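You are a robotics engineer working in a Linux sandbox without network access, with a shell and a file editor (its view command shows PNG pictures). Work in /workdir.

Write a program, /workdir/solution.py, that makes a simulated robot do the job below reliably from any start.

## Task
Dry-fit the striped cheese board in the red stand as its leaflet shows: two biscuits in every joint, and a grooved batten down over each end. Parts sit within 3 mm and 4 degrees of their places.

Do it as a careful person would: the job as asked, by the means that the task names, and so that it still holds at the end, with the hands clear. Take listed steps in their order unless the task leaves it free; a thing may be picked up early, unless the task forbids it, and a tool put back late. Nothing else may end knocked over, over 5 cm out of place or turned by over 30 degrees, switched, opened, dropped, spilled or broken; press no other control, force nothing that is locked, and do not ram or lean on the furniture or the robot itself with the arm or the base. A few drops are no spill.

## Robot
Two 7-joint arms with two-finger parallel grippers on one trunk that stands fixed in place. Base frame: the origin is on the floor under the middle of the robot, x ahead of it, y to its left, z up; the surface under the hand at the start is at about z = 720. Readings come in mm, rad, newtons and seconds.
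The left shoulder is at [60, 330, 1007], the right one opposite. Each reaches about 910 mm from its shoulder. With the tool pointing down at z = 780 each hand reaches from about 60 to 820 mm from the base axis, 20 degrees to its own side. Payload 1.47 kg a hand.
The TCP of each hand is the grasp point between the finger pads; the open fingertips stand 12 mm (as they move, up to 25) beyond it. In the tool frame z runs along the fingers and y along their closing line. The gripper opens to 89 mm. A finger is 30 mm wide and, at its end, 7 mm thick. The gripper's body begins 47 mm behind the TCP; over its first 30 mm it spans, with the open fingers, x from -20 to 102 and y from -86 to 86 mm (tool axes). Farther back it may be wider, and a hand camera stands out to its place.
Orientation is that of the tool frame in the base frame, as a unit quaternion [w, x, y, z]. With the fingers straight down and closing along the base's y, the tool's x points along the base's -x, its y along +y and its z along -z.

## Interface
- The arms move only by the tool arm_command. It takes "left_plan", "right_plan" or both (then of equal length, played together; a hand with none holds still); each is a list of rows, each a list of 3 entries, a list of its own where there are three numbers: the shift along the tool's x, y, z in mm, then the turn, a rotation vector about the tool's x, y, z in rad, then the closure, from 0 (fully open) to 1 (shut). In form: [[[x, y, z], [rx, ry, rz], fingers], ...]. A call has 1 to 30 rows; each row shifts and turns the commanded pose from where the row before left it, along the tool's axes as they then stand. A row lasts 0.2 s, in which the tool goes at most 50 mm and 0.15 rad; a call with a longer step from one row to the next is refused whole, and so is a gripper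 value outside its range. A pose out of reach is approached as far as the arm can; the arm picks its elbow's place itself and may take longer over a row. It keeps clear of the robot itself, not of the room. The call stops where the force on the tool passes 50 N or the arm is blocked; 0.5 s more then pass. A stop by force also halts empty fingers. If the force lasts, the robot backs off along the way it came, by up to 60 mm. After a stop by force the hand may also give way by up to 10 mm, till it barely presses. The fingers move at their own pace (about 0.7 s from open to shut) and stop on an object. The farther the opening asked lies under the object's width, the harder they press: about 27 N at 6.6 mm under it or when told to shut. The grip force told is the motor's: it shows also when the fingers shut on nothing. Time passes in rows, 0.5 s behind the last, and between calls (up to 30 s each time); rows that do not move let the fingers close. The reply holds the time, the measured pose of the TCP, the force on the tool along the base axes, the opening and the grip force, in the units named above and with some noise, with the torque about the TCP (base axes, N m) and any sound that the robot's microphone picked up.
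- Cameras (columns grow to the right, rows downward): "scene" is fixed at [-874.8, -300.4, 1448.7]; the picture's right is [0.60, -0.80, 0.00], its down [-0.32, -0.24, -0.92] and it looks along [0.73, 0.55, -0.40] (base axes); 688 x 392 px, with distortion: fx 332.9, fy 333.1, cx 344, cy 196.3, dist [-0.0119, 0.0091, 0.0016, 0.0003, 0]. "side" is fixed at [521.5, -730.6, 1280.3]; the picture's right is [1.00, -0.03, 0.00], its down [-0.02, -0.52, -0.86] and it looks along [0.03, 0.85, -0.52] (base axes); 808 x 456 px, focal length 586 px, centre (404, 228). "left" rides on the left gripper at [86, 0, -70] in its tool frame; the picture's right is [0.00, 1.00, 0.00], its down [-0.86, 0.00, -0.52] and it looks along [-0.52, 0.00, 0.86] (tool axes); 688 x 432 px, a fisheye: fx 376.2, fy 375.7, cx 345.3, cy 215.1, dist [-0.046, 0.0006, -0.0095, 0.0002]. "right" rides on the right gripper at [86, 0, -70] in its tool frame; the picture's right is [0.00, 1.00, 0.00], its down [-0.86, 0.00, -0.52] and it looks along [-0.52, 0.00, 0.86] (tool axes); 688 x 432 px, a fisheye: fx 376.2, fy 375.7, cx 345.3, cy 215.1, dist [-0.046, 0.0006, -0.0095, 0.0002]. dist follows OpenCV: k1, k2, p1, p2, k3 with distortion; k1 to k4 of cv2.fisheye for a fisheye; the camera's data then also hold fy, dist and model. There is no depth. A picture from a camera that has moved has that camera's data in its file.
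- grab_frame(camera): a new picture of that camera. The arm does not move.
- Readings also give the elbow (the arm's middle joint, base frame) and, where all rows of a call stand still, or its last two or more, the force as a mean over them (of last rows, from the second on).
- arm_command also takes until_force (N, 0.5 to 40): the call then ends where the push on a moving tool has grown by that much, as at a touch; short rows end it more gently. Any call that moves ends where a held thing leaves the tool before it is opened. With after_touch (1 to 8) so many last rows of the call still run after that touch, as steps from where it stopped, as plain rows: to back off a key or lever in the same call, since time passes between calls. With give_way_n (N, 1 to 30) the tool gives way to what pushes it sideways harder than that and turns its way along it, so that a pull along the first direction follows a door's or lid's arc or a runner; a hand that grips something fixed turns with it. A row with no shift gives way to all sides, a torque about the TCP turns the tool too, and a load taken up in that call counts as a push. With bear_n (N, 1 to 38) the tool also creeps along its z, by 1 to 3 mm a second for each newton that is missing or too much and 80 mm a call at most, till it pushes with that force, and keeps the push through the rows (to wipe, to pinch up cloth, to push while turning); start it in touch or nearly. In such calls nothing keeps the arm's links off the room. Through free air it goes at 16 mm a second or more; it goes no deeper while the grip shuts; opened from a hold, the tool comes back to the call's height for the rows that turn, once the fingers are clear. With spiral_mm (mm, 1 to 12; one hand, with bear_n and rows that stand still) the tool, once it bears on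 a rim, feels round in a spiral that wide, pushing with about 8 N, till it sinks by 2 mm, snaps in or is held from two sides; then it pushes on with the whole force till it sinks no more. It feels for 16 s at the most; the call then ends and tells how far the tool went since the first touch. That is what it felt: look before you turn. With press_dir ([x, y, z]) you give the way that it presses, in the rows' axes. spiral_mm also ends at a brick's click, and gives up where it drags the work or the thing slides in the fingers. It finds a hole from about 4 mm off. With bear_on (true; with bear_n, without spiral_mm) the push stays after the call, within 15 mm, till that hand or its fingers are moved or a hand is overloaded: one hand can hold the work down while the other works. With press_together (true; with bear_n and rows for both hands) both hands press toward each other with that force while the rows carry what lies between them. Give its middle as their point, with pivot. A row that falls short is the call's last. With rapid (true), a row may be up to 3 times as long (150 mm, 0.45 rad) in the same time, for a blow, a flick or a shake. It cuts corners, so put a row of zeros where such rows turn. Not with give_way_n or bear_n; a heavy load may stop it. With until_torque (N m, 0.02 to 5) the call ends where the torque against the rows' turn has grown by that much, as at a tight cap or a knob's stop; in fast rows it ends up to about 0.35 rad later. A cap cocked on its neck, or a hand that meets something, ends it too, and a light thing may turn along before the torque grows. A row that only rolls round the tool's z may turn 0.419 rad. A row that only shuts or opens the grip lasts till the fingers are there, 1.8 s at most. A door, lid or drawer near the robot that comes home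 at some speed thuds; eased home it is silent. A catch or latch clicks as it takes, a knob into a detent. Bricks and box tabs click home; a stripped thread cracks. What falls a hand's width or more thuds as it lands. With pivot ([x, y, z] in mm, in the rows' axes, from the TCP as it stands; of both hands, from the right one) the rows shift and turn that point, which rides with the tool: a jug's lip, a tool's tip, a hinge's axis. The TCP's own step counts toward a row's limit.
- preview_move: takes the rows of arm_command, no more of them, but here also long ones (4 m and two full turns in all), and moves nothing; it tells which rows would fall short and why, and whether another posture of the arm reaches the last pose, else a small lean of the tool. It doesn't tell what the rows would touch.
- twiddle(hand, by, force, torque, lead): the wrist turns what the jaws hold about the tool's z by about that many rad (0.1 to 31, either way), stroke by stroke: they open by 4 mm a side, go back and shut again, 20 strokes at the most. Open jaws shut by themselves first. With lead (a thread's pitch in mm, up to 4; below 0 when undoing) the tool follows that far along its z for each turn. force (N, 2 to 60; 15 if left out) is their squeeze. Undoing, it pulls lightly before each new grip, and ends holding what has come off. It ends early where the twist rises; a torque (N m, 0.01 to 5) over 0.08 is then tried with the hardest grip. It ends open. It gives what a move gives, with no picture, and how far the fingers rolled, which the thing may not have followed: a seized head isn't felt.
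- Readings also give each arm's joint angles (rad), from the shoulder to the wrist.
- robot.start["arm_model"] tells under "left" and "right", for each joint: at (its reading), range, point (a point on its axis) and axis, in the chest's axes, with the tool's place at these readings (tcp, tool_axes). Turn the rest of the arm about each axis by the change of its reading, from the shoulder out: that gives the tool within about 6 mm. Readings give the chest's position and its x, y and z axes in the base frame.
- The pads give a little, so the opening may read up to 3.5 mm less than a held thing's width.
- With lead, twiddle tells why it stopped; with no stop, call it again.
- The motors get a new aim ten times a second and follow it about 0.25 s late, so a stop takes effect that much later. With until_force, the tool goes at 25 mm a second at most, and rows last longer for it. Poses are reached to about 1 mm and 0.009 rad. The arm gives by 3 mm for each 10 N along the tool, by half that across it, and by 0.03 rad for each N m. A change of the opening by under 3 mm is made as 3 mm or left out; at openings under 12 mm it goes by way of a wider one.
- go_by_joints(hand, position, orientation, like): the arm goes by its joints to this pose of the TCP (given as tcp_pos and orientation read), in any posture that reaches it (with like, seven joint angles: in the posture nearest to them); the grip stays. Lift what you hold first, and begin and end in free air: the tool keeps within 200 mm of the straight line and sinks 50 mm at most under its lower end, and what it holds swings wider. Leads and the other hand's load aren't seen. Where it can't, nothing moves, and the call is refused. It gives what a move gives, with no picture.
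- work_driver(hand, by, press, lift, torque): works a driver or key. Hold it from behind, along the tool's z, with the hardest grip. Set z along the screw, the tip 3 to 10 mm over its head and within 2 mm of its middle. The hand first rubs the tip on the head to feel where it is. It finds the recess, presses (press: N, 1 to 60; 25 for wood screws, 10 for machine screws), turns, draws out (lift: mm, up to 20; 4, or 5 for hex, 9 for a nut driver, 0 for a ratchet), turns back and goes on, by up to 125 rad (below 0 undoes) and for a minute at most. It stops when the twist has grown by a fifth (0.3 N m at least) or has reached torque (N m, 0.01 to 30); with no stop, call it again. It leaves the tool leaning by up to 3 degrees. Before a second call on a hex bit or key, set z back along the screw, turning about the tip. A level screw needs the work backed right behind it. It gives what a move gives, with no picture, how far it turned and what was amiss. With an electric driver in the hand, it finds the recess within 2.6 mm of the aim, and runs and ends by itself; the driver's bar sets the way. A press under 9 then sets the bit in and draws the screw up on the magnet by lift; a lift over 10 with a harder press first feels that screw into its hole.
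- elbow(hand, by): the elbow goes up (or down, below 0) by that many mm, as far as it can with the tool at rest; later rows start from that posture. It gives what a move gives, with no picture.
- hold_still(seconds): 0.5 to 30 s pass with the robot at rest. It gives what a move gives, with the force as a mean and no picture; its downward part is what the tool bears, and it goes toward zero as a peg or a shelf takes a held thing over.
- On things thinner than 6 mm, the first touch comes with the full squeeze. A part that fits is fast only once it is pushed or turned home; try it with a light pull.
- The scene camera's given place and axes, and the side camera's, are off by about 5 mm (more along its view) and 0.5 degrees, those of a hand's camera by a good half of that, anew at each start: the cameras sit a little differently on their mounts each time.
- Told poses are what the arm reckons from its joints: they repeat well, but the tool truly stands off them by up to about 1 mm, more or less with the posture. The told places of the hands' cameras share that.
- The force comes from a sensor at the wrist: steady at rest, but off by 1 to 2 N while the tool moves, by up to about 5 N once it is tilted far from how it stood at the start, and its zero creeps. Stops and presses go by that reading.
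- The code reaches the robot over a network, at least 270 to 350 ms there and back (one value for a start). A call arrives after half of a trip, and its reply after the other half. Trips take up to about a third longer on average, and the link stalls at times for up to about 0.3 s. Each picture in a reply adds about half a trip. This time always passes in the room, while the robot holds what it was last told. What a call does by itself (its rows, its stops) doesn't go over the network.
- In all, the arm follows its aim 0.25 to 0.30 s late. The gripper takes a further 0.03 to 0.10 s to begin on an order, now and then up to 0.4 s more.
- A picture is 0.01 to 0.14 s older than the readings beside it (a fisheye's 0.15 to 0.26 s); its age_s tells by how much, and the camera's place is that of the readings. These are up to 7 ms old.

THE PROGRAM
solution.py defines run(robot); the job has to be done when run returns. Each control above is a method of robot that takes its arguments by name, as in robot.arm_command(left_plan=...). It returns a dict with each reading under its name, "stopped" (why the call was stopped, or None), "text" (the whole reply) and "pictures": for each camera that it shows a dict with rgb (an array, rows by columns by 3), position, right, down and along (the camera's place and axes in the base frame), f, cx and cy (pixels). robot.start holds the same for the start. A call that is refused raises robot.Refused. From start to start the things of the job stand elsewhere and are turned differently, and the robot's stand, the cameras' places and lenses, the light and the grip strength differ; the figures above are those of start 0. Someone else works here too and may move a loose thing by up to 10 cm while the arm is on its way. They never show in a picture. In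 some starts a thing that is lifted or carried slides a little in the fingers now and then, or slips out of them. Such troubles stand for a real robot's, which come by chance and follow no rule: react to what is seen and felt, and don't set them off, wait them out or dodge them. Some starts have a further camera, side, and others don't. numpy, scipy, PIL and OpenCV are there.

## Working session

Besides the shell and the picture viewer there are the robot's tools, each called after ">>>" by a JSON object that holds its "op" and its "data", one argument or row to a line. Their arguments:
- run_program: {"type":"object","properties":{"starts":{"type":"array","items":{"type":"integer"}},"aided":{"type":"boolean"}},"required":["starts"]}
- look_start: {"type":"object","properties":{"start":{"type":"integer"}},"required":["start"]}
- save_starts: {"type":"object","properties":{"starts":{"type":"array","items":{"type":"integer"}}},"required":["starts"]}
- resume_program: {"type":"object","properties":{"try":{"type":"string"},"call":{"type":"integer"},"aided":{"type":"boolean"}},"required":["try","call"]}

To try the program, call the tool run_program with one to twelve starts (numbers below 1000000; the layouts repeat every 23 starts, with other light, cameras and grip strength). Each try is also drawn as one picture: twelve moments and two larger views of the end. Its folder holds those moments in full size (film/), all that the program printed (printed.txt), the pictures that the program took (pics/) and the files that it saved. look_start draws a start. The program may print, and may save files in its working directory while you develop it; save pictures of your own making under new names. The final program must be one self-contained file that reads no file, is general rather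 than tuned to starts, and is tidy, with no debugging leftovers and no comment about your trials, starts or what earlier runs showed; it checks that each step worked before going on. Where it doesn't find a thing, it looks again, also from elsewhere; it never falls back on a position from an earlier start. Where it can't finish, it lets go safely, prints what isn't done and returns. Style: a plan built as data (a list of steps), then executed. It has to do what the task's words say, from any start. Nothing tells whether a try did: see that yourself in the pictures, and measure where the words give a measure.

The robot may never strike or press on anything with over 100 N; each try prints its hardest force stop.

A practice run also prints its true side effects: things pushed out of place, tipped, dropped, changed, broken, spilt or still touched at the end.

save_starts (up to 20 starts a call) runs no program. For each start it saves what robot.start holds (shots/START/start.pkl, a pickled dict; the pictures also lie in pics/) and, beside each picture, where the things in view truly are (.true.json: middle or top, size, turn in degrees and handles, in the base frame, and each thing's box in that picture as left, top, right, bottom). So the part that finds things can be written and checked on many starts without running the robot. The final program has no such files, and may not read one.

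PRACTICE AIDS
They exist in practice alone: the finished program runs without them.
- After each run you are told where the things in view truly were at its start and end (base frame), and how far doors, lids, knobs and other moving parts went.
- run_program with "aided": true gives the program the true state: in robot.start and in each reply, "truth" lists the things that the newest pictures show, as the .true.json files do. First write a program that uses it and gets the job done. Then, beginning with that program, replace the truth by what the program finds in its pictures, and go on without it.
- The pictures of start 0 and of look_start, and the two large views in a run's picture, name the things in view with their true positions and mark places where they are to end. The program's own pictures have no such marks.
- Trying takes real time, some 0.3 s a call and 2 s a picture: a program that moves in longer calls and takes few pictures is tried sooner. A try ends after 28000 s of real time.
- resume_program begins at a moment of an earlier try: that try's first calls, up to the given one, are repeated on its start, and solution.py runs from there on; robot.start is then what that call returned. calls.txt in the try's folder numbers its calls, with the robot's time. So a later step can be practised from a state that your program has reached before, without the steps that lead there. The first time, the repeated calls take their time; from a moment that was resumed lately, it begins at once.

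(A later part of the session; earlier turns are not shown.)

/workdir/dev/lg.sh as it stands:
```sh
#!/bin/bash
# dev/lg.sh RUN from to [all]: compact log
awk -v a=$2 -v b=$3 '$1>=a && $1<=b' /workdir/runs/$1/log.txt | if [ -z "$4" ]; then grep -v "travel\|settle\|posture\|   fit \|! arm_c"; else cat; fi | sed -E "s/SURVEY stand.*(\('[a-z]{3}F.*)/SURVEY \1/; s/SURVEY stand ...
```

>>> {"op": "run_program", "data": {
  "starts": [12,29,31,32,34,35,37,39]
}}

```text
start 12: the program ran to its end; ended at 690 s after 348 calls; force stops 0; side effects: none; picture: runs/026_start12/film.png
truly, at the start (base frame, mm): tongued walnut stave middle [610.0, 97.0, 737.0], turned 78.0 degrees; tongued maple stave middle [690.0, 356.0, 737.0], turned -5.0 degrees; tongued cherry stave middle [759.0, 156.0, 737.0], turned -171.0 degrees; tongued maple stave middle [722.0, 249.0, 737.0], turned -10.0 degrees; tongued walnut stave middle [695.0, 301.0, 737.0], turned -1.0 degrees; oval beech biscuit middle [549.0, -196.0, 737.0], turned -90.0 degrees; oval beech biscuit middle [593.0, -196.0, 737.0], turned -90.0 degrees; oval beech biscuit middle [637.0, -196.0, 737.0], turned -90.0 degrees; oval beech biscuit middle [681.0, -196.0, 737.0], turned -90.0 degrees; oval beech biscuit middle [549.0, -284.0, 737.0], turned -90.0 degrees; oval beech biscuit middle [593.0, -284.0, 737.0], turned -90.0 degrees; oval beech biscuit middle [637.0, -284.0, 737.0], turned -90.0 degrees; oval beech biscuit middle [681.0, -284.0, 737.0], turned -90.0 degrees; grooved oak batten middle [730.0, -310.0, 811.0], turned -90.0 degrees; grooved oak batten middle [800.0, -310.0, 811.0], turned -90.0 degrees
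truly, at the end (base frame, mm): tongued walnut stave middle [725.0, 1.0, 745.0], turned 90.0 degrees; tongued maple stave middle [725.0, 1.0, 847.0], turned -90.0 degrees; tongued cherry stave middle [725.0, 1.0, 813.0], turned 90.0 degrees; tongued maple stave middle [725.0, 1.0, 779.0], turned -90.0 degrees; tongued walnut stave middle [725.0, 1.0, 881.0], turned -90.0 degrees; oval beech biscuit middle [725.0, 48.0, 863.0], turned -90.0 degrees; oval beech biscuit middle [725.0, -47.0, 795.0], turned -90.0 degrees; oval beech biscuit middle [725.0, -47.0, 761.0], turned 90.0 degrees; oval beech biscuit middle [725.0, -47.0, 863.0], turned -90.0 degrees; oval beech biscuit middle [725.0, 49.0, 829.0], turned -90.0 degrees; grooved oak batten middle [725.0, -103.0, 813.0], turned -90.0 degrees; grooved oak batten middle [725.0, 104.0, 813.0], turned 90.0 degrees; brown mailer left inner wall middle [625.0, -604.0, 721.0], turned to 0.0 degrees (shut 90.0, open 0.0); brown mailer left wall top middle [625.0, -630.0, 721.0], turned to -0.0 degrees (shut 90.0, open 0.0); brown mailer left outer wall middle [625.0, -657.0, 721.0], turned to -0.0 degrees (shut 90.0, open 0.0); brown mailer left front ear middle [551.0, -663.0, 721.0], turned to -0.0 degrees (shut 90.0, open 0.0)
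truly, parts that move: brown mailer left inner wall turns from 90 (shut) to 0 (open) degrees: 0 at the start, 0 to 0 on the way, 0 at the end; brown mailer left wall top turns from 90 (shut) to 0 (open) degrees: -0 at the start, -0 to -0 on the way, -0 at the end; brown mailer left outer wall turns from 90 (shut) to 0 (open) degrees: -0 at the start, -0 to -0 on the way, -0 at the end; brown mailer left front ear turns from 90 (shut) to 0 (open) degrees: -0 at the start, -0 to -0 on the way, -0 at the end; brown mailer left back ear turns from 90 (shut) to 0 (open) degrees: 0 at the start, 0 to 0 on the way, 0 at the end
fit left batten: the batten has left the left hand
The board is dry-fitted.
calls 348 t 689.5

start 29: the program ran to its end; ended at 1214 s after 568 calls; force stops 0; side effects: cheese biscuit1 on the floor; picture: runs/026_start29/film.png
truly, at the start (base frame, mm): tongued walnut stave middle [706.0, 269.0, 737.0], turned -3.0 degrees; tongued maple stave middle [603.0, 357.0, 737.0], turned -3.0 degrees; tongued cherry stave middle [807.0, 41.0, 737.0], turned 102.0 degrees; tongued maple stave middle [632.0, 137.0, 737.0], turned 71.0 degrees; tongued walnut stave middle [685.0, 313.0, 737.0], turned 3.0 degrees; oval beech biscuit middle [549.0, -196.0, 737.0], turned -90.0 degrees; oval beech biscuit middle [593.0, -196.0, 737.0], turned -90.0 degrees; oval beech biscuit middle [637.0, -196.0, 737.0], turned -90.0 degrees; oval beech biscuit middle [681.0, -196.0, 737.0], turned -90.0 degrees; oval beech biscuit middle [549.0, -284.0, 737.0], turned -90.0 degrees; oval beech biscuit middle [593.0, -284.0, 737.0], turned -90.0 degrees; oval beech biscuit middle [637.0, -284.0, 737.0], turned -90.0 degrees; oval beech biscuit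 middle [681.0, -284.0, 737.0], turned -90.0 degrees; grooved oak batten middle [730.0, -310.0, 811.0], turned -90.0 degrees; grooved oak batten middle [800.0, -310.0, 811.0], turned -90.0 degrees; brown mailer left inner wall middle [625.0, -604.0, 721.0], turned to 0.0 degrees (shut 90.0, open 0.0)
truly, at the end (base frame, mm): tongued walnut stave middle [725.0, 0.0, 745.0], turned -90.0 degrees; tongued maple stave middle [726.0, 0.0, 847.0], turned -90.0 degrees; tongued cherry stave middle [726.0, -1.0, 813.0], turned 90.0 degrees; tongued maple stave middle [726.0, 0.0, 779.0], turned 90.0 degrees; tongued walnut stave middle [685.0, 313.0, 737.0], turned 3.0 degrees; oval beech biscuit middle [725.0, 47.0, 864.0], turned -90.0 degrees; grooved oak batten middle [730.0, -310.0, 811.0], turned -90.0 degrees; grooved oak batten middle [800.0, -310.0, 811.0], turned -90.0 degrees; brown mailer left inner wall middle [625.0, -604.0, 721.0], turned to 0.0 degrees (shut 90.0, open 0.0); brown mailer left wall top middle [625.0, -630.0, 721.0], turned to -0.0 degrees (shut 90.0, open 0.0); brown mailer left outer wall middle [625.0, -657.0, 721.0], turned to -0.0 degrees (shut 90.0, open 0.0); brown mailer left front ear middle [551.0, -663.0, 721.0], turned to -0.0 degrees (shut 90.0, open 0.0); brown mailer left back ear middle [699.0, -663.0, 721.0], turned to 0.0 degrees (shut 90.0, open 0.0); brown mailer left lid wing middle [776.0, -676.0, 721.0], turned to 0.0 degrees (shut 90.0, open 0.0); brown mailer front wall middle [550.0, -770.0, 721.0], turned to 0.0 degrees (shut 90.0, open 0.0); brown mailer middle [625.0, -770.0, 721.0], turned -90.0 degrees
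truly, parts that move: brown mailer left inner wall turns from 90 (shut) to 0 (open) degrees: 0 at the start, 0 to 0 on the way, 0 at the end; brown mailer left wall top turns from 90 (shut) to 0 (open) degrees: -0 at the start, -0 to -0 on the way, -0 at the end; brown mailer left outer wall turns from 90 (shut) to 0 (open) degrees: -0 at the start, -0 to -0 on the way, -0 at the end; brown mailer left front ear turns from 90 (shut) to 0 (open) degrees: -0 at the start, -0 to -0 on the way, -0 at the end; brown mailer left back ear turns from 90 (shut) to 0 (open) degrees: 0 at the start, 0 to 0 on the way, 0 at the end; brown mailer left lid wing turns from 90 (shut) to 0 (open) degrees: 0 at the start, 0 to 0 on the way, 0 at the end; brown mailer front wall turns from 90 (shut) to 0 (open) degrees: 0 at the start, 0 to 0 on the way, 0 at the end
fit right biscuit of joint 3: the biscuit has left the right hand
fit right biscuit of joint 3: the biscuit has left the right hand
fit right biscuit of joint 3: the biscuit has left the left hand
fit right biscuit of joint 4: no biscuit is to be seen
fit right biscuit of joint 4: no biscuit is to be seen
fit right biscuit of joint 4: no biscuit is to be seen
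fit right biscuit of joint 4: no biscuit is to be seen
fit right biscuit of joint 4: the fallen biscuit is not to be seen clearly
fit right biscuit of joint 4: no biscuit is to be seen
fit right biscuit of joint 4: the fallen biscuit is not to be seen clearly
fit right biscuit of joint 4: the fallen biscuit is not to be seen clearly
fit right biscuit of joint 4: no hand can pick the fallen biscuit up
fit right biscuit of joint 4: the fallen biscuit is not to be seen clearly
fit right biscuit of joint 4: the fallen biscuit is not to be seen clearly
fit right biscuit of joint 4: the fallen biscuit is not to be seen clearly
Not done: fit right biscuit of joint 4; fit stave 5, the plain walnut stave; fit right batten; fit left batten
calls 567 t 1214.1

start 31: the program ran to its end; ended at 977 s after 478 calls; force stops 0; side effects: none; picture: runs/026_start31/film.png
truly, at the start (base frame, mm): tongued walnut stave middle [670.0, 268.0, 737.0], turned 3.0 degrees; tongued maple stave middle [590.0, 136.0, 737.0], turned 18.0 degrees; tongued cherry stave middle [584.0, -13.0, 737.0], turned -27.0 degrees; tongued maple stave middle [716.0, 211.0, 737.0], turned -7.0 degrees; tongued walnut stave middle [780.0, 353.0, 737.0], turned 1.0 degrees; oval beech biscuit middle [549.0, -196.0, 737.0], turned -90.0 degrees; oval beech biscuit middle [593.0, -196.0, 737.0], turned -90.0 degrees; oval beech biscuit middle [637.0, -196.0, 737.0], turned -90.0 degrees; oval beech biscuit middle [681.0, -196.0, 737.0], turned -90.0 degrees; oval beech biscuit middle [549.0, -284.0, 737.0], turned -90.0 degrees; oval beech biscuit middle [593.0, -284.0, 737.0], turned -90.0 degrees; oval beech biscuit middle [637.0, -284.0, 737.0], turned -90.0 degrees; oval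 beech biscuit middle [681.0, -284.0, 737.0], turned -90.0 degrees; grooved oak batten middle [730.0, -310.0, 811.0], turned -90.0 degrees; grooved oak batten middle [800.0, -310.0, 811.0], turned -90.0 degrees
truly, at the end (base frame, mm): tongued walnut stave middle [725.0, 1.0, 745.0], turned -90.0 degrees; tongued maple stave middle [725.0, 1.0, 847.0], turned -90.0 degrees; tongued cherry stave middle [725.0, 0.0, 813.0], turned -90.0 degrees; tongued maple stave middle [725.0, 1.0, 779.0], turned -90.0 degrees; tongued walnut stave middle [725.0, 1.0, 881.0], turned -90.0 degrees; grooved oak batten middle [725.0, -103.0, 813.0], turned -90.0 degrees; grooved oak batten middle [725.0, 104.0, 813.0], turned 90.0 degrees; brown mailer left inner wall middle [625.0, -604.0, 721.0], turned to 0.0 degrees (shut 90.0, open 0.0); brown mailer left wall top middle [625.0, -630.0, 721.0], turned to -0.0 degrees (shut 90.0, open 0.0); brown mailer left outer wall middle [625.0, -657.0, 721.0], turned to -0.0 degrees (shut 90.0, open 0.0); brown mailer left front ear middle [551.0, -663.0, 721.0], turned to -0.0 degrees (shut 90.0, open 0.0); brown mailer left back ear middle [699.0, -663.0, 721.0], turned to 0.0 degrees (shut 90.0, open 0.0); brown mailer left lid wing middle [776.0, -676.0, 721.0], turned to 0.0 degrees (shut 90.0, open 0.0); brown mailer front wall middle [550.0, -770.0, 721.0], turned to 0.0 degrees (shut 90.0, open 0.0); brown mailer middle [625.0, -770.0, 721.0], turned -90.0 degrees; mailer leaflet middle [982.0, -460.0, 853.0], turned -90.0 degrees
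truly, parts that move: brown mailer left inner wall turns from 90 (shut) to 0 (open) degrees: 0 at the start, 0 to 0 on the way, 0 at the end; brown mailer left wall top turns from 90 (shut) to 0 (open) degrees: -0 at the start, -0 to -0 on the way, -0 at the end; brown mailer left outer wall turns from 90 (shut) to 0 (open) degrees: -0 at the start, -0 to -0 on the way, -0 at the end; brown mailer left front ear turns from 90 (shut) to 0 (open) degrees: -0 at the start, -0 to -0 on the way, -0 at the end; brown mailer left back ear turns from 90 (shut) to 0 (open) degrees: 0 at the start, 0 to 0 on the way, 0 at the end; brown mailer left lid wing turns from 90 (shut) to 0 (open) degrees: 0 at the start, 0 to 0 on the way, 0 at the end; brown mailer front wall turns from 90 (shut) to 0 (open) degrees: 0 at the start, 0 to 0 on the way, 0 at the end
fit right biscuit of joint 3: the biscuit has left the right hand
fit right biscuit of joint 3: the biscuit has left the left hand
fit stave 5, the plain walnut stave: the plain walnut stave has left the left hand
fit left batten: the batten has slid in the fingers
The board is dry-fitted.
calls 478 t 977.2

start 32: the program ran to its end; ended at 612 s after 316 calls; force stops 0; side effects: none; picture: runs/026_start32/film.png
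truly, at the start (base frame, mm): tongued walnut stave middle [695.0, 393.0, 737.0], turned 2.0 degrees; tongued maple stave middle [733.0, 355.0, 737.0], turned 1.0 degrees; tongued cherry stave middle [542.0, 202.0, 737.0], turned 100.0 degrees; tongued maple stave middle [588.0, -39.0, 737.0], turned 40.0 degrees; tongued walnut stave middle [693.0, 255.0, 737.0], turned -9.0 degrees; oval beech biscuit middle [549.0, -196.0, 737.0], turned -90.0 degrees; oval beech biscuit middle [593.0, -196.0, 737.0], turned -90.0 degrees; oval beech biscuit middle [637.0, -196.0, 737.0], turned -90.0 degrees; oval beech biscuit middle [681.0, -196.0, 737.0], turned -90.0 degrees; oval beech biscuit middle [549.0, -284.0, 737.0], turned -90.0 degrees; oval beech biscuit middle [593.0, -284.0, 737.0], turned -90.0 degrees; oval beech biscuit middle [637.0, -284.0, 737.0], turned -90.0 degrees; oval beech biscuit middle [681.0, -284.0, 737.0], turned -90.0 degrees; grooved oak batten middle [730.0, -310.0, 811.0], turned -90.0 degrees; grooved oak batten middle [800.0, -310.0, 811.0], turned -90.0 degrees; brown mailer left inner wall middle [625.0, -604.0, 721.0], turned to 0.0 degrees (shut 90.0, open 0.0)
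truly, at the end (base frame, mm): tongued walnut stave middle [725.0, -1.0, 745.0], turned -90.0 degrees; tongued maple stave middle [725.0, 0.0, 779.0], turned -90.0 degrees; tongued cherry stave middle [725.0, -1.0, 813.0], turned 90.0 degrees; tongued maple stave middle [725.0, 0.0, 847.0], turned 90.0 degrees; tongued walnut stave middle [725.0, -1.0, 881.0], turned -90.0 degrees; grooved oak batten middle [725.0, -104.0, 813.0], turned -90.0 degrees; grooved oak batten middle [725.0, 103.0, 813.0], turned 90.0 degrees; brown mailer left inner wall middle [625.0, -604.0, 721.0], turned to 0.0 degrees (shut 90.0, open 0.0); brown mailer left wall top middle [625.0, -630.0, 721.0], turned to -0.0 degrees (shut 90.0, open 0.0); brown mailer left outer wall middle [625.0, -657.0, 721.0], turned to -0.0 degrees (shut 90.0, open 0.0); brown mailer left front ear middle [551.0, -663.0, 721.0], turned to -0.0 degrees (shut 90.0, open 0.0); brown mailer left back ear middle [699.0, -663.0, 721.0], turned to 0.0 degrees (shut 90.0, open 0.0); brown mailer left lid wing middle [776.0, -676.0, 721.0], turned to 0.0 degrees (shut 90.0, open 0.0); brown mailer front wall middle [550.0, -770.0, 721.0], turned to 0.0 degrees (shut 90.0, open 0.0); brown mailer middle [625.0, -770.0, 721.0], turned -90.0 degrees; mailer leaflet middle [982.0, -460.0, 853.0], turned -90.0 degrees
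truly, parts that move: brown mailer left inner wall turns from 90 (shut) to 0 (open) degrees: 0 at the start, 0 to 0 on the way, 0 at the end; brown mailer left outer wall turns from 90 (shut) to 0 (open) degrees: -0 at the start, -0 to -0 on the way, -0 at the end; brown mailer left back ear turns from 90 (shut) to 0 (open) degrees: 0 at the start, 0 to 0 on the way, 0 at the end; brown mailer left lid wing turns from 90 (shut) to 0 (open) degrees: 0 at the start, 0 to 0 on the way, 0 at the end; brown mailer front wall turns from 90 (shut) to 0 (open) degrees: 0 at the start, 0 to 0 on the way, 0 at the end; brown mailer left wall top turns from 90 (shut) to 0 (open) degrees: -0 at the start, -0 to -0 on the way, -0 at the end; brown mailer left front ear turns from 90 (shut) to 0 (open) degrees: -0 at the start, -0 to -0 on the way, -0 at the end
The board is dry-fitted.
calls 316 t 612.0

start 34: the program ran to its end; ended at 1039 s after 511 calls; force stops 0; side effects: none; picture: runs/026_start34/film.png
truly, at the start (base frame, mm): tongued walnut stave middle [540.0, -73.0, 737.0], turned -85.0 degrees; tongued maple stave middle [543.0, 174.0, 737.0], turned -79.0 degrees; tongued cherry stave middle [642.0, -73.0, 737.0], turned -103.0 degrees; tongued maple stave middle [711.0, 130.0, 737.0], turned -163.0 degrees; tongued walnut stave middle [687.0, 235.0, 737.0], turned 15.0 degrees; oval beech biscuit middle [549.0, -296.0, 737.0], turned -90.0 degrees; oval beech biscuit middle [593.0, -296.0, 737.0], turned -90.0 degrees; oval beech biscuit middle [637.0, -296.0, 737.0], turned -90.0 degrees; oval beech biscuit middle [681.0, -296.0, 737.0], turned -90.0 degrees; oval beech biscuit middle [549.0, -384.0, 737.0], turned -90.0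 degrees; oval beech biscuit middle [593.0, -384.0, 737.0], turned -90.0 degrees; oval beech biscuit middle [637.0, -384.0, 737.0], turned -90.0 degrees; oval beech biscuit middle [681.0, -384.0, 737.0], turned -90.0 degrees; grooved oak batten middle [730.0, -410.0, 811.0], turned -90.0 degrees; grooved oak batten middle [800.0, -410.0, 811.0], turned -90.0 degrees
truly, at the end (base frame, mm): tongued walnut stave middle [725.0, -99.0, 745.0], turned -90.0 degrees; tongued maple stave middle [725.0, -100.0, 847.0], turned -89.0 degrees; tongued cherry stave middle [725.0, -100.0, 813.0], turned -90.0 degrees; tongued maple stave middle [725.0, -99.0, 779.0], turned -90.0 degrees; tongued walnut stave middle [725.0, -100.0, 881.0], turned 91.0 degrees; oval beech biscuit middle [725.0, -147.0, 863.0], turned -89.0 degrees; oval beech biscuit middle [725.0, -147.0, 761.0], turned 90.0 degrees; oval beech biscuit middle [725.0, -52.0, 863.0], turned -89.0 degrees; oval beech biscuit middle [724.0, -52.0, 829.0], turned -90.0 degrees; oval beech biscuit middle [725.0, -53.0, 796.0], turned 90.0 degrees; oval beech biscuit middle [725.0, -51.0, 761.0], turned 90.0 degrees; grooved oak batten middle [725.0, -203.0, 813.0], turned -90.0 degrees; grooved oak batten middle [724.0, 4.0, 813.0], turned 90.0 degrees; brown mailer left inner wall middle [625.0, -704.0, 721.0], turned to 0.0 degrees (shut 90.0, open 0.0); brown mailer left wall top middle [625.0, -730.0, 721.0], turned to -0.0 degrees (shut 90.0, open 0.0); brown mailer left outer wall middle [625.0, -757.0, 721.0], turned to -0.0 degrees (shut 90.0, open 0.0)
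truly, parts that move: brown mailer left inner wall turns from 90 (shut) to 0 (open) degrees: 0 at the start, 0 to 0 on the way, 0 at the end; brown mailer left wall top turns from 90 (shut) to 0 (open) degrees: -0 at the start, -0 to -0 on the way, -0 at the end; brown mailer left outer wall turns from 90 (shut) to 0 (open) degrees: -0 at the start, -0 to -0 on the way, -0 at the end; brown mailer left lid wing turns from 90 (shut) to 0 (open) degrees: 0 at the start, 0 to 0 on the way, 0 at the end
fit left biscuit of joint 2: the biscuit has left the right hand
fit left biscuit of joint 2: the fallen biscuit is not to be seen clearly
fit left biscuit of joint 2: the fallen biscuit is not to be seen clearly
fit left biscuit of joint 2: the biscuit has left the right hand
fit right batten: the right hand met something on its way down to the batten
fit left batten: the batten has left the right hand
The board is dry-fitted.
calls 511 t 1038.6

start 35: the program ran to its end; ended at 1916 s after 996 calls; force stops 0; side effects: none; picture: runs/026_start35/film.png
truly, at the start (base frame, mm): tongued walnut stave middle [610.0, 97.0, 737.0], turned 78.0 degrees; tongued maple stave middle [690.0, 356.0, 737.0], turned -5.0 degrees; tongued cherry stave middle [759.0, 156.0, 737.0], turned -171.0 degrees; tongued maple stave middle [722.0, 249.0, 737.0], turned -10.0 degrees; tongued walnut stave middle [695.0, 301.0, 737.0], turned -1.0 degrees; oval beech biscuit middle [549.0, -196.0, 737.0], turned -90.0 degrees; oval beech biscuit middle [593.0, -196.0, 737.0], turned -90.0 degrees; oval beech biscuit middle [637.0, -196.0, 737.0], turned -90.0 degrees; oval beech biscuit middle [681.0, -196.0, 737.0], turned -90.0 degrees; oval beech biscuit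 middle [549.0, -284.0, 737.0], turned -90.0 degrees; oval beech biscuit middle [593.0, -284.0, 737.0], turned -90.0 degrees; oval beech biscuit middle [637.0, -284.0, 737.0], turned -90.0 degrees; oval beech biscuit middle [681.0, -284.0, 737.0], turned -90.0 degrees; grooved oak batten middle [730.0, -310.0, 811.0], turned -90.0 degrees; grooved oak batten middle [800.0, -310.0, 811.0], turned -90.0 degrees
truly, at the end (base frame, mm): tongued walnut stave middle [725.0, 7.0, 745.0], turned 90.0 degrees; tongued maple stave middle [726.0, 9.0, 847.0], turned -91.0 degrees; tongued cherry stave middle [726.0, 8.0, 813.0], turned 89.0 degrees; tongued maple stave middle [725.0, 7.0, 779.0], turned -90.0 degrees; tongued walnut stave middle [726.0, 9.0, 881.0], turned -91.0 degrees; grooved oak batten middle [725.0, -104.0, 813.0], turned -90.0 degrees; grooved oak batten middle [568.0, 49.0, 805.0], turned 180.0 degrees; brown mailer left inner wall middle [625.0, -604.0, 721.0], turned to 0.0 degrees (shut 90.0, open 0.0); brown mailer left wall top middle [625.0, -630.0, 721.0], turned to -0.0 degrees (shut 90.0, open 0.0); brown mailer left outer wall middle [625.0, -657.0, 721.0], turned to -0.0 degrees (shut 90.0, open 0.0); brown mailer left front ear middle [551.0, -663.0, 721.0], turned to -0.0 degrees (shut 90.0, open 0.0); brown mailer left back ear middle [699.0, -663.0, 721.0], turned to 0.0 degrees (shut 90.0, open 0.0); brown mailer left lid wing middle [776.0, -676.0, 721.0], turned to 0.0 degrees (shut 90.0, open 0.0); brown mailer front wall middle [550.0, -770.0, 721.0], turned to 0.0 degrees (shut 90.0, open 0.0); brown mailer middle [625.0, -770.0, 721.0], turned -90.0 degrees; mailer leaflet middle [982.0, -460.0, 853.0], turned -90.0 degrees
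truly, parts that move: brown mailer left inner wall turns from 90 (shut) to 0 (open) degrees: 0 at the start, 0 to 0 on the way, 0 at the end; brown mailer front wall turns from 90 (shut) to 0 (open) degrees: 0 at the start, 0 to 0 on the way, 0 at the end; brown mailer left wall top turns from 90 (shut) to 0 (open) degrees: -0 at the start, -0 to -0 on the way, -0 at the end; brown mailer left outer wall turns from 90 (shut) to 0 (open) degrees: -0 at the start, -0 to -0 on the way, -0 at the end; brown mailer left front ear turns from 90 (shut) to 0 (open) degrees: -0 at the start, -0 to -0 on the way, -0 at the end; brown mailer left back ear turns from 90 (shut) to 0 (open) degrees: 0 at the start, 0 to 0 on the way, 0 at the end; brown mailer left lid wing turns from 90 (shut) to 0 (open) degrees: 0 at the start, 0 to 0 on the way, 0 at the end
fit stave 3, the cherry stave: the cherry stave is not where it was seen
fit right batten: the batten does not go in
fit left batten: the batten does not go in
fit left batten: the batten does not go in
fit left batten: the batten does not go in
fit left batten: the batten does not go in
fit left batten: the batten does not go in
fit left batten: the batten does not go in
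fit left batten: the batten does not go in
fit left batten: the batten does not go in
fit left batten: the batten does not go in
fit left batten: the batten does not go in
fit left batten: the batten does not go in
fit left batten: the batten does not go in
Not done: fit left batten; see that the first batten has stayed in its place; take the hands away
calls 996 t 1916.1

start 37: the program ran to its end; ended at 657 s after 332 calls; force stops 0; side effects: none; picture: runs/026_start37/film.png
truly, at the start (base frame, mm): tongued walnut stave middle [549.0, 109.0, 737.0], turned -95.0 degrees; tongued maple stave middle [746.0, 366.0, 737.0], turned 170.0 degrees; tongued cherry stave middle [699.0, 171.0, 737.0], turned 1.0 degrees; tongued maple stave middle [695.0, 236.0, 737.0], turned 8.0 degrees; tongued walnut stave middle [687.0, 308.0, 737.0], turned 2.0 degrees; oval beech biscuit middle [549.0, -196.0, 737.0], turned -90.0 degrees; oval beech biscuit middle [593.0, -196.0, 737.0], turned -90.0 degrees; oval beech biscuit middle [637.0, -196.0, 737.0], turned -90.0 degrees; oval beech biscuit middle [681.0, -196.0, 737.0], turned -90.0 degrees; oval beech biscuit middle [549.0, -284.0, 737.0], turned -90.0 degrees; oval beech biscuit middle [593.0, -284.0, 737.0], turned -90.0 degrees; oval beech biscuit middle [637.0, -284.0, 737.0], turned -90.0 degrees; oval beech biscuit middle [681.0, -284.0, 737.0], turned -90.0 degrees; grooved oak batten middle [730.0, -310.0, 811.0], turned -90.0 degrees; grooved oak batten middle [800.0, -310.0, 811.0], turned -90.0 degrees; brown mailer left inner wall middle [625.0, -604.0, 721.0], turned to 0.0 degrees (shut 90.0, open 0.0)
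truly, at the end (base frame, mm): tongued walnut stave middle [725.0, -1.0, 745.0], turned -90.0 degrees; tongued maple stave middle [725.0, -1.0, 779.0], turned 90.0 degrees; tongued cherry stave middle [725.0, -1.0, 813.0], turned -90.0 degrees; tongued maple stave middle [725.0, -1.0, 847.0], turned -90.0 degrees; tongued walnut stave middle [725.0, -1.0, 881.0], turned -91.0 degrees; grooved oak batten middle [725.0, -104.0, 813.0], turned -90.0 degrees; grooved oak batten middle [725.0, 104.0, 813.0], turned 89.0 degrees; brown mailer left inner wall middle [625.0, -604.0, 721.0], turned to 0.0 degrees (shut 90.0, open 0.0); brown mailer left wall top middle [625.0, -630.0, 721.0], turned to -0.0 degrees (shut 90.0, open 0.0); brown mailer left outer wall middle [625.0, -657.0, 721.0], turned to -0.0 degrees (shut 90.0, open 0.0); brown mailer left front ear middle [551.0, -663.0, 721.0], turned to -0.0 degrees (shut 90.0, open 0.0); brown mailer left back ear middle [699.0, -663.0, 721.0], turned to 0.0 degrees (shut 90.0, open 0.0); brown mailer left lid wing middle [776.0, -676.0, 721.0], turned to 0.0 degrees (shut 90.0, open 0.0); brown mailer front wall middle [550.0, -770.0, 721.0], turned to 0.0 degrees (shut 90.0, open 0.0); brown mailer middle [625.0, -770.0, 721.0], turned -90.0 degrees; mailer leaflet middle [982.0, -460.0, 853.0], turned -90.0 degrees
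truly, parts that move: brown mailer left inner wall turns from 90 (shut) to 0 (open) degrees: 0 at the start, 0 to 0 on the way, 0 at the end; brown mailer left wall top turns from 90 (shut) to 0 (open) degrees: -0 at the start, -0 to -0 on the way, -0 at the end; brown mailer left outer wall turns from 90 (shut) to 0 (open) degrees: -0 at the start, -0 to -0 on the way, -0 at the end; brown mailer left front ear turns from 90 (shut) to 0 (open) degrees: -0 at the start, -0 to -0 on the way, -0 at the end; brown mailer left back ear turns from 90 (shut) to 0 (open) degrees: 0 at the start, 0 to 0 on the way, 0 at the end; brown mailer left lid wing turns from 90 (shut) to 0 (open) degrees: 0 at the start, 0 to 0 on the way, 0 at the end; brown mailer front wall turns from 90 (shut) to 0 (open) degrees: 0 at the start, 0 to 0 on the way, 0 at the end
The board is dry-fitted.
calls 332 t 657.2

start 39: the program ran to its end; ended at 602 s after 320 calls; force stops 0; side effects: none; picture: runs/026_start39/film.png
truly, at the start (base frame, mm): tongued walnut stave middle [652.0, 370.0, 737.0], turned 2.0 degrees; tongued maple stave middle [795.0, 466.0, 737.0], turned 10.0 degrees; tongued cherry stave middle [663.0, 219.0, 737.0], turned -117.0 degrees; tongued maple stave middle [558.0, 215.0, 737.0], turned -101.0 degrees; tongued walnut stave middle [685.0, 407.0, 737.0], turned 0.0 degrees; oval beech biscuit middle [549.0, -96.0, 737.0], turned -90.0 degrees; oval beech biscuit middle [593.0, -96.0, 737.0], turned -90.0 degrees; oval beech biscuit middle [637.0, -96.0, 737.0], turned -90.0 degrees; oval beech biscuit middle [681.0, -96.0, 737.0], turned -90.0 degrees; oval beech biscuit middle [549.0, -184.0, 737.0], turned -90.0 degrees;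 oval beech biscuit middle [593.0, -184.0, 737.0], turned -90.0 degrees; oval beech biscuit middle [637.0, -184.0, 737.0], turned -90.0 degrees; oval beech biscuit middle [681.0, -184.0, 737.0], turned -90.0 degrees; grooved oak batten middle [730.0, -210.0, 811.0], turned -90.0 degrees; grooved oak batten middle [800.0, -210.0, 811.0], turned -90.0 degrees
truly, at the end (base frame, mm): tongued walnut stave middle [725.0, 100.0, 745.0], turned -90.0 degrees; tongued maple stave middle [725.0, 100.0, 779.0], turned -90.0 degrees; tongued cherry stave middle [725.0, 100.0, 813.0], turned 90.0 degrees; tongued maple stave middle [725.0, 100.0, 847.0], turned -90.0 degrees; tongued walnut stave middle [725.0, 100.0, 881.0], turned -90.0 degrees; grooved oak batten middle [725.0, -3.0, 813.0], turned -90.0 degrees; grooved oak batten middle [725.0, 204.0, 813.0], turned 90.0 degrees; brown mailer left inner wall middle [625.0, -504.0, 721.0], turned to 0.0 degrees (shut 90.0, open 0.0); brown mailer left wall top middle [625.0, -530.0, 721.0], turned to -0.0 degrees (shut 90.0, open 0.0); brown mailer left front ear middle [551.0, -563.0, 721.0], turned to -0.0 degrees (shut 90.0, open 0.0); brown mailer left outer wall middle [625.0, -557.0, 721.0], turned to -0.0 degrees (shut 90.0, open 0.0); brown mailer left back ear middle [699.0, -563.0, 721.0], turned to 0.0 degrees (shut 90.0, open 0.0); brown mailer front wall middle [550.0, -670.0, 721.0], turned to 0.0 degrees (shut 90.0, open 0.0); brown mailer middle [625.0, -670.0, 721.0], turned -90.0 degrees; brown mailer left lid wing middle [776.0, -576.0, 721.0], turned to 0.0 degrees (shut 90.0, open 0.0); brown mailer back wall middle [701.0, -670.0, 721.0], turned to -0.0 degrees (shut 90.0, open 0.0)
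truly, parts that move: brown mailer left inner wall turns from 90 (shut) to 0 (open) degrees: 0 at the start, 0 to 0 on the way, 0 at the end; brown mailer left wall top turns from 90 (shut) to 0 (open) degrees: -0 at the start, -0 to -0 on the way, -0 at the end; brown mailer left front ear turns from 90 (shut) to 0 (open) degrees: -0 at the start, -0 to -0 on the way, -0 at the end; brown mailer left outer wall turns from 90 (shut) to 0 (open) degrees: -0 at the start, -0 to -0 on the way, -0 at the end; brown mailer left back ear turns from 90 (shut) to 0 (open) degrees: 0 at the start, 0 to 0 on the way, 0 at the end; brown mailer front wall turns from 90 (shut) to 0 (open) degrees: 0 at the start, 0 to 0 on the way, 0 at the end; brown mailer left lid wing turns from 90 (shut) to 0 (open) degrees: 0 at the start, 0 to 0 on the way, 0 at the end; brown mailer back wall turns from 90 (shut) to 0 (open) degrees: -0 at the start, -0 to -0 on the way, -0 at the end
The board is dry-fitted.
calls 320 t 601.8
```

```bash
cd /workdir && cat dev/lh.sh; grep -n "STEP\|MISHAP\|check\|aim\|RECOVER\|!" runs/026_start35/log.txt | cut -c1-170 | head -90
```

```text
#!/bin/bash
# very compact log
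W=${W:-140} /workdir/dev/lg.sh "$@" | grep -v "find\|sharp\|STEP\|feel\|RECOVER\|lower\|check\| aim\|shut w\|PUTBACK\|SURVEY$" | sed -E 's/^ ?([0-9]+) [0-9.]+ /\1 /; s/MISHAP in /!/; s/\. / /g; s/\[ /[/g; s/-0\.0/0/g; s/0\.0,/0,/g; s/grooved |slotted walnut |plain walnut //'
10:  16   46.3 STEP stave 1, the slotted walnut stave
21:  25   60.5    aim [-0.1  0.3 -0. ] -0
23:  29   69.5    ! arm_command {'until_force': 8.0} stopped in row 11 (left hand): the force on the tool changed by as muc []
29:  33   73.7    check [-0.6 -0.4  0. ]
30:  33   73.7 STEP left biscuit of joint 1
41:  43   95.6    aim [-0.7  0.8  0. ] 2
43:  47  104.7    ! arm_command {'until_force': 4.0} stopped in row 11 (right hand): the force on the tool changed by as mu []
49:  51  109.7    check [-0.6  1.  -0. ]
50:  51  109.7 STEP right biscuit of joint 1
61:  60  130.1    aim [-0.3  0.8 -0. ] 2
63:  64  138.6    ! arm_command {'until_force': 4.0} stopped in row 11 (right hand): the force on the tool changed by as mu []
69:  68  143.5    check [-0.1  0.8 -0. ]
70:  68  143.5 STEP stave 2, the maple stave
81:  78  163.4    aim [ 0.1 -0.1 -0. ] 2
83:  82  172.5    ! arm_command {'until_force': 8.0} stopped in row 11 (left hand): the force on the tool changed by as muc []
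89:  86  177.2    check [-0.2 -0.6  0. ]
90:  86  177.2 STEP left biscuit of joint 2
101:  96  197.3    aim [-1.1  0.4 -0. ] 6
103: 100  206.3    ! arm_command {'until_force': 4.0} stopped in row 11 (right hand): the force on the tool changed by as mu []
109: 104  211.2    check [-0.7  0.3 -0. ]
110: 104  211.2 STEP right biscuit of joint 2
121: 113  224.2    aim [0.  0.2 0. ] 5
123: 117  233.0    ! arm_command {'until_force': 4.0} stopped in row 11 (right hand): the force on the tool changed by as mu []
129: 121  237.8    check [ 0.3  0.9 -0. ]
130: 121  237.8 STEP stave 3, the cherry stave
137: 128  250.1    MISHAP in fit the cherry stave is not where it was seen
138: 128  250.1 RECOVER left [704.8 172.6 847.7] az9 pi-15 le38 w 38.4
144: 140  270.2 STEP stave 3, the cherry stave
155: 150  296.4    aim [ 0.1  0.2 -0. ] -5
162: 158  309.9    check [-0.8  0.2 -0. ]
163: 158  309.9 STEP left biscuit of joint 3
174: 168  328.4    aim [-0.1 -0.3 -0. ] 4
176: 170  334.2    ! arm_command {'until_force': 4.0} stopped in row 11 (right hand): the force on the tool changed by as mu []
182: 174  339.0    check [-0.9  0.9 -0. ]
183: 174  339.0 STEP right biscuit of joint 3
194: 183  353.1    aim [-0.3 -0.8  0. ] 5
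196: 186  359.9    ! arm_command {'until_force': 4.0} stopped in row 11 (right hand): the force on the tool changed by as mu []
202: 190  364.8    check [-0.6  0.6 -0. ]
203: 190  364.8 STEP stave 4, the maple stave
214: 200  384.9    aim [ 0.2 -0.5  0. ] -1
216: 204  394.1    ! arm_command {'until_force': 8.0} stopped in row 11 (left hand): the force on the tool changed by as muc []
222: 208  398.4    check [ 0.7 -0.  -0. ]
223: 208  398.4 STEP left biscuit of joint 4
234: 218  416.8    aim [-0.6 -1.3 -0. ] -8
236: 222  426.1    ! arm_command {'until_force': 4.0} stopped in row 11 (right hand): the force on the tool changed by as mu []
242: 226  431.0    check [-0.5  0.1 -0. ]
243: 226  431.0 STEP right biscuit of joint 4
254: 235  444.4    aim [-1.4 -0.8  0. ] -5
256: 238  451.2    ! arm_command {'until_force': 4.0} stopped in row 11 (right hand): the force on the tool changed by as mu []
262: 242  456.1    check [-0.1 -0.2  0. ]
263: 242  456.1 STEP stave 5, the plain walnut stave
274: 252  476.2    aim [-0.5 -0.7  0. ] -3
276: 256  485.2    ! arm_command {'until_force': 8.0} stopped in row 11 (left hand): the force on the tool changed by as muc []
283: 263  500.3    check [-1.   0.1 -0. ]
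284: 263  500.3 STEP right batten
313: 276  526.9    aim [-1.8  4.3  0. ] -8
315: 278  531.1    ! arm_command {'until_force': 8.0} stopped in row 4 (right hand): the force on the tool changed by as muc []
319: 282  537.7    ! arm_command {'until_force': 8.0} stopped in row 4 (right hand): the force on the tool changed by as muc []
326: 291  557.9    ! arm_command {'until_force': 8.0} stopped in row 7 (right hand): the force on the tool changed by as muc []
330: 295  565.0    ! arm_command {'until_force': 8.0} stopped in row 7 (right hand): the force on the tool changed by as muc []
334: 297  568.7    ! arm_command {'until_force': 8.0} stopped in row 7 (right hand): the force on the tool changed by as muc []
338: 301  575.9    ! arm_command {'until_force': 8.0} stopped in row 7 (right hand): the force on the tool changed by as muc []
342: 304  581.4    ! arm_command {'until_force': 8.0} stopped in row 7 (right hand): the force on the tool changed by as muc []
346: 308  588.5    ! arm_command {'until_force': 8.0} stopped in row 7 (right hand): the force on the tool changed by as muc []
350: 312  595.6    ! arm_command {'until_force': 8.0} stopped in row 7 (right hand): the force on the tool changed by as muc []
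354: 316  602.7    ! arm_command {'until_force': 8.0} stopped in row 7 (right hand): the force on the tool changed by as muc []
358: 320  609.9    ! arm_command {'until_force': 8.0} stopped in row 7 (right hand): the force on the tool changed by as muc []
362: 323  615.2    ! arm_command {'until_force': 8.0} stopped in row 7 (right hand): the force on the tool changed by as muc []
365: 324  619.1    MISHAP in fit the batten does not go in
366: 324  619.1 RECOVER right [ 720.2 -124.4 1057.5] az89 pi0 le42 w 17.9
369: 327  630.9    ! arm_command {'until_force': 3.0} stopped in row 24 (right hand): the force on the tool changed by as mu []
377: 340  651.1 STEP right batten
405: 350  675.7    aim [-2.3  2.1  0. ] -5
415: 363  702.5    check [-0.2 -0.4  0. ]
416: 363  702.5 STEP left batten
452: 376  731.1    ! arm_command {'until_force': 3.0} stopped in row 11 (right hand): the force on the tool changed by as mu []
482: 388  756.2    aim [-0.2 -0.1 -0. ] 10
484: 392  764.0    ! arm_command {'until_force': 8.0} stopped in row 4 (left hand): the force on the tool changed by as much []
488: 396  770.5    ! arm_command {'until_force': 8.0} stopped in row 4 (left hand): the force on the tool changed by as much []
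492: 398  773.8    ! arm_command {'until_force': 8.0} stopped in row 4 (left hand): the force on the tool changed by as much []
496: 402  780.5    ! arm_command {'until_force': 8.0} stopped in row 4 (left hand): the force on the tool changed by as much []
500: 406  787.2    ! arm_command {'until_force': 8.0} stopped in row 4 (left hand): the force on the tool changed by as much []
504: 410  793.7    ! arm_command {'until_force': 8.0} stopped in row 4 (left hand): the force on the tool changed by as much []
508: 413  798.6    ! arm_command {'until_force': 8.0} stopped in row 4 (left hand): the force on the tool changed by as much []
511: 414  800.1    MISHAP in fit the batten does not go in
512: 414  800.1 RECOVER left [ 724.8  121.4 1056.3] az-89 pi0 le41 w 17.9
515: 417  811.9    ! arm_command {'until_force': 3.0} stopped in row 25 (left hand): the force on the tool changed by as muc []
523: 430  833.3 STEP left batten
551: 440  856.6    aim [-0.1 -1.3 -0. ] -1
553: 444  864.3    ! arm_command {'until_force': 8.0} stopped in row 4 (left hand): the force on the tool changed by as much []
```

```bash
cd /workdir && sed -n '263,415p' runs/026_start35/log.txt | grep -v "! arm_comm" | cut -c1-150 | awk '!(/fit batten/ && NR>25 && c++<60 && !/q0.[89]/)' | head -110
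```

```text
 242  456.1 STEP stave 5, the plain walnut stave
 244  463.0     travel left [643.3 302.9 850.7] az-1 pi0 le37 miss 1.7 q [-0.6  0.4  0.6  2.1 -1.6  0.1  1.3]
 245  463.0       fit stave pic 245 d[-0.1 -0.6 -0.7] r[ 0. -0. -3.] q1.00 
 246  465.4     travel left [678.6 301.6 790.4] az-1 pi0 le37 miss 2.0 q [-0.6  0.7  0.5  1.9 -1.8  0.2  1.5]
 247  465.4       fit stave pic 247 d[ 0.2 -0.3 -0.8] r[-0. -0.  0.] q0.67 
 247  465.4   take plain walnut stave [695.1 301.7 737. ] yaw -1.2 left tilt 0
 248  468.2     feel False [-1.6 -0.1 -0.5] f [ 0.7  0.7 -0.3] w 30.5
 249  469.5     shut w 17.9 f [0.2 0.9 0. ] err [-1.7 -0.1 -0.4]
 251  476.2     travel left [678.   16.  932.8] az-90 pi-1 le37 miss 3.1 q [-0.5  1.2  1.4  1.3 -0.7  1.  -0.9]
 252  476.2       fit stave pic 252 d[-0.2 -0.3 -0.1] r[0. 1. 7.] q0.67 
 252  476.2       fit stave pic 252 d[-0.5 -0.7 -0.1] r[ 0. -0. -2.] q0.95 
 252  476.2    aim [-0.5 -0.7  0. ] -3
 255  481.9     settle [-0.1 -0.1 -0.2] miss 0.7 f [-2.   0.3 -3.3]
 256  485.2     feel True [ 0.3 -0.7  6.3] f [-2.1  0.2 -1.7] w 17.9
 256  485.2    lower -> 0.3
 261  496.6     posture left [-0.1 -0.3 -0.1  2.2  0.   0.9 -0.2] like [-0.1 -0.3 -0.1  2.1  0.   0.9 -0.2]
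 262  500.3     travel left [ 725.2   51.8 1004.2] az-90 pi0 le38 miss 0.8 q [ 0.1  0.8  0.1  0.9  0.6  1.3 -1.5]
 263  500.3       fit stand pic 263 d[-0.6 -1.4  1.1] r[-0.  0. -2.] q1.00 
 263  500.3       fit stave pic 263 d[ 1.  -0.1  0. ] r[-0. -0. -8.] q1.00 
 263  500.3    check [-1.   0.1 -0. ]
 263  500.3 STEP right batten
 267  510.4     posture right [-0.1 -0.3 -0.1  2.1  0.   0.9 -0.2] like [-0.1 -0.3 -0.1  2.1  0.   0.9 -0.2]
 268  514.1     travel right [ 732.  -353.1  941. ] az89 pi0 le42 miss 0.9 q [-0.2  1.  -0.1  0.8  0.8  1.6 -1.9]
 269  514.1       fit batten pic 269 d[-6.4 -4.7 -2.2] r[ 0. -0. 26.] q0.40 
 269  514.1       fit batten pic 269 d[-5.1 -6.9 -0.7] r[ -0.   0. -28.] q0.29 
 269  514.1       fit batten pic 269 d[-1.   0.6 -0.9] r[  0.   0. -14.] q0.94 
 270  516.9     travel right [ 728.5 -328.9  932. ] az89 pi0 le42 miss 1.1 q [-0.2  0.9 -0.1  1.   0.8  1.5 -1.9]
 271  516.9   take batten [ 729.4 -311.   811. ] yaw 89.2 right tilt 0
 272  521.2     feel False [-0.2  0.  -1.3] f [-0.6  0.2 -1.1] w 30.0
 273  522.5     shut w 17.9 f [-0.6  0.2 -0.8] err [-0.2 -0.2 -0.9]
 275  526.9     travel right [ 680.2 -121.7 1061. ] az90 pi0 le42 miss 0.8 q [ 0.1  0.5 -0.   1.2  0.8  1.4 -1.6]
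 276  526.9       fit batten pic 276 d[ 0.6 -0.1 -0.4] r[ 0. -0. -0.] q0.92 
 276  526.9       fit batten pic 276 d[ 0.6 -0.1  7.6] r[ 0. -0. -0.] q0.92 
 276  526.9       fit stand pic 276 d[-1.8  3.4 -0. ] r[-0. -0. -8.] q0.86 
 276  526.9    aim [-1.8  4.3  0. ] -8
 277  529.4     settle [-0.   0.1 -0. ] miss 0.4 f [-0.6  0.4 -1.2]
 278  531.1     feel True [  0.7  -0.4 153.7] f [-0.5 -0.1 -0.7] w 17.9
 278  531.1    lower -> 169.8
 281  536.0     settle [-0.   0.1  0.3] miss 0.6 f [-0.3  0.4 -1.5]
 282  537.7     feel True [ -0.4  -0.7 153.5] f [-0.6  0.  -0.3] w 17.9
 282  537.7    lower -> 169.6
 285  542.6     settle [ 0.3 -0.7 -0.5] miss 1.1 f [-0.3  0.  -1.4]
 287  550.7     feel False [-0.7 -0.4  0.6] f [-0.4 -1.1 -1.9] w 17.9
 287  550.7    lower -> 16.5
 290  555.6     settle [-0.3 -0.4  0.3] miss 1.0 f [-0.3 -0.7 -1.8]
 291  557.9     feel True [-0.1 -0.  17.6] f [-0.3  0.1 -0.3] w 17.9
 291  557.9    lower -> 11.7
 294  562.7     settle [-0.5 -0.4  0.3] miss 0.8 f [ 0.1 -0.8 -1.5]
 295  565.0     feel True [ 0.1 -0.1 17.5] f [-0.4 -0.1 -0.3] w 17.9
 295  565.0    lower -> 11.6
 296  566.4     settle [-0.   0.4 -0.1] miss 0.7 f [-0.2  0.1 -1.6]
 297  568.7     feel True [-0.1  0.1 18. ] f [-0.5  0.3 -0.2] w 17.9
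 297  568.7    lower -> 12.0
 300  573.5     settle [ 0.4 -1.   0.2] miss 1.4 f [-0.3 -0.3 -1.8]
 301  575.9     feel True [ 0.8 -0.1 17.9] f [-0.5 -0.3 -0.4] w 17.9
 301  575.9    lower -> 11.9
 303  579.1     settle [ 0.  -0.  -0.3] miss 0.6 f [-0.5  0.3 -1.3]
 304  581.4     feel True [ 0.7 -0.1 17.8] f [ 0.   0.3 -0.4] w 17.9
 304  581.4    lower -> 11.9
 307  586.2     settle [ 0.3 -0.5  0.3] miss 0.8 f [-0.1  0.  -1.5]
 308  588.5     feel True [ 0.4 -0.7 17.7] f [-0.4  0.3 -1. ] w 17.9
 308  588.5    lower -> 11.7
 311  593.4     settle [ 0.3 -0.  -0.7] miss 1.2 f [-0.6 -1.3 -2. ]
 312  595.6     feel True [ 0.9 -0.1 17.5] f [ 0.3 -0.4 -0.4] w 17.9
 312  595.6    lower -> 11.6
 315  600.5     settle [-0.1 -0.6 -0.5] miss 1.1 f [-0.6 -0.2 -1.4]
 316  602.7     feel True [ 0.6 -1.  17.8] f [-0.5 -0.2 -0.5] w 17.9
 316  602.7    lower -> 11.8
 319  607.6     settle [0.4 1.  0.1] miss 1.4 f [-0.1 -0.3 -1. ]
 320  609.9     feel True [ 1.4  0.3 17.9] f [-0.2  0.  -0.3] w 17.9
 320  609.9    lower -> 11.9
 322  613.0     settle [ 0.1 -0.  -0.1] miss 0.4 f [ 0.   0.1 -1.9]
 323  615.2     feel True [ 0.9 -0.  17.5] f [-1.  -0.2 -0.6] w 17.9
 323  615.2    lower -> 11.5
 324  619.1    MISHAP in fit the batten does not go in
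 324  619.1 RECOVER right [ 720.2 -124.4 1057.5] az89 pi0 le42 w 17.9
 324  619.1 PUTBACK
 326  625.2     travel right [550.6 -70.  914.6] az0 pi0 le42 miss 0.6 q [ 1.6  0.2 -1.1  2.3 -1.   0.2  1.5]
 327  630.9     feel True [0.1 0.5 6.9] f [0.6 0.9 0.1] w 17.9
 329  633.7   SETDOWN batten [570.3 -69.3 805. ] up[0.0, 0.0, 1.0] yaw0
 331  638.1     travel right [ 580.9 -350.1 1020.3] az0 pi0 le42 miss 1.2 q [ 1.2 -0.7 -1.2  2.4 -1.2  0.5  0.8]
 333  641.1     travel right [ 580.7 -120.  1020.2] az0 pi0 le42 miss 1.0 q [ 1.6 -0.2 -1.1  2.2 -1.   0.5  1.2]
 337  648.1     travel left [ 580.1  400.2 1020. ] az0 pi0 le42 miss 0.6 q [ 0.1 -0.2 -0.3  2.5  0.2  0.2 -0.3]
 339  651.1     travel left [ 580.   170.1 1020.4] az0 pi0 le42 miss 0.8 q [-0.2 -0.2  0.5  2.3 -0.5  0.3  0.7]
 340  651.1 SURVEY stand [725.3   0.1 730. ] 90.1 [('bat', [564.0, -68.0, 805.0], 1), ('bat', [798.0, -310.0, 811.0], 88)]
 340  651.1 STEP right batten
 342  661.7     travel right [520.7 -72.1 934.1] az1 pi0 le42 miss 1.2 q [ 1.5 -0.  -1.   2.4 -1.2  0.4  1.6]
 343  661.7       fit batten pic 343 d[ 0.6  0.3 -0.7] r[ 0.  0. 15.] q0.88 
 344  664.5     travel right [546.8 -68.9 925.9] az1 pi0 le42 miss 1.5 q [ 1.5  0.1 -1.   2.3 -1.1  0.3  1.5]
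 345  664.5       fit batten pic 345 d[-0.1 -0.4  0.7] r[-0. -0.  5.] q0.88 
 345  664.5   take batten [564.6 -67.7 805. ] yaw 0.8 right tilt 0
 346  668.9     feel False [ 0.5 -0.2 -0.6] f [ 0.7  0.7 -0.5] w 29.7
 347  670.1     shut w 17.9 f [ 0.6  0.8 -0.2] err [ 0.4 -0.2 -0.6]
 349  675.7     travel right [ 680.7 -121.9 1061.2] az90 pi0 le42 miss 1.0 q [-0.3  0.6  0.6  1.2  0.4  1.3 -1.5]
 350  675.7       fit stand pic 350 d[-2.3  1.6 -0. ] r[-0. -0. -5.] q1.00 
 350  675.7    aim [-2.3  2.1  0. ] -5
 353  681.6     settle [0.5 0.  0. ] miss 0.7 f [-0.3 -0.5 -1.8]
 355  689.8     feel False [ 0.2  1.3 -0.7] f [-0.5 -0.1 -1.6] w 17.9
 355  689.8    lower -> 15.4
 358  694.6     settle [ 0.3  0.  -0.4] miss 0.9 f [-0.2 -0.2 -1.9]
 359  697.8     feel False [0.8 0.3 5.1] f [-1.2 -0.9  5. ] w 17.9
 359  697.8    lower -> -0.7
 362  702.5     travel right [ 728.5 -148.   948.8] az90 pi0 le42 miss 1.3 q [-0.3  0.9  0.6  1.1  0.3  1.2 -1.6]
 363  702.5       fit stand pic 363 d[-1.1  1.  -1.2] r[ 0.  1. -2.] q1.00 
 363  702.5    check [-0.2 -0.4  0. ]
```

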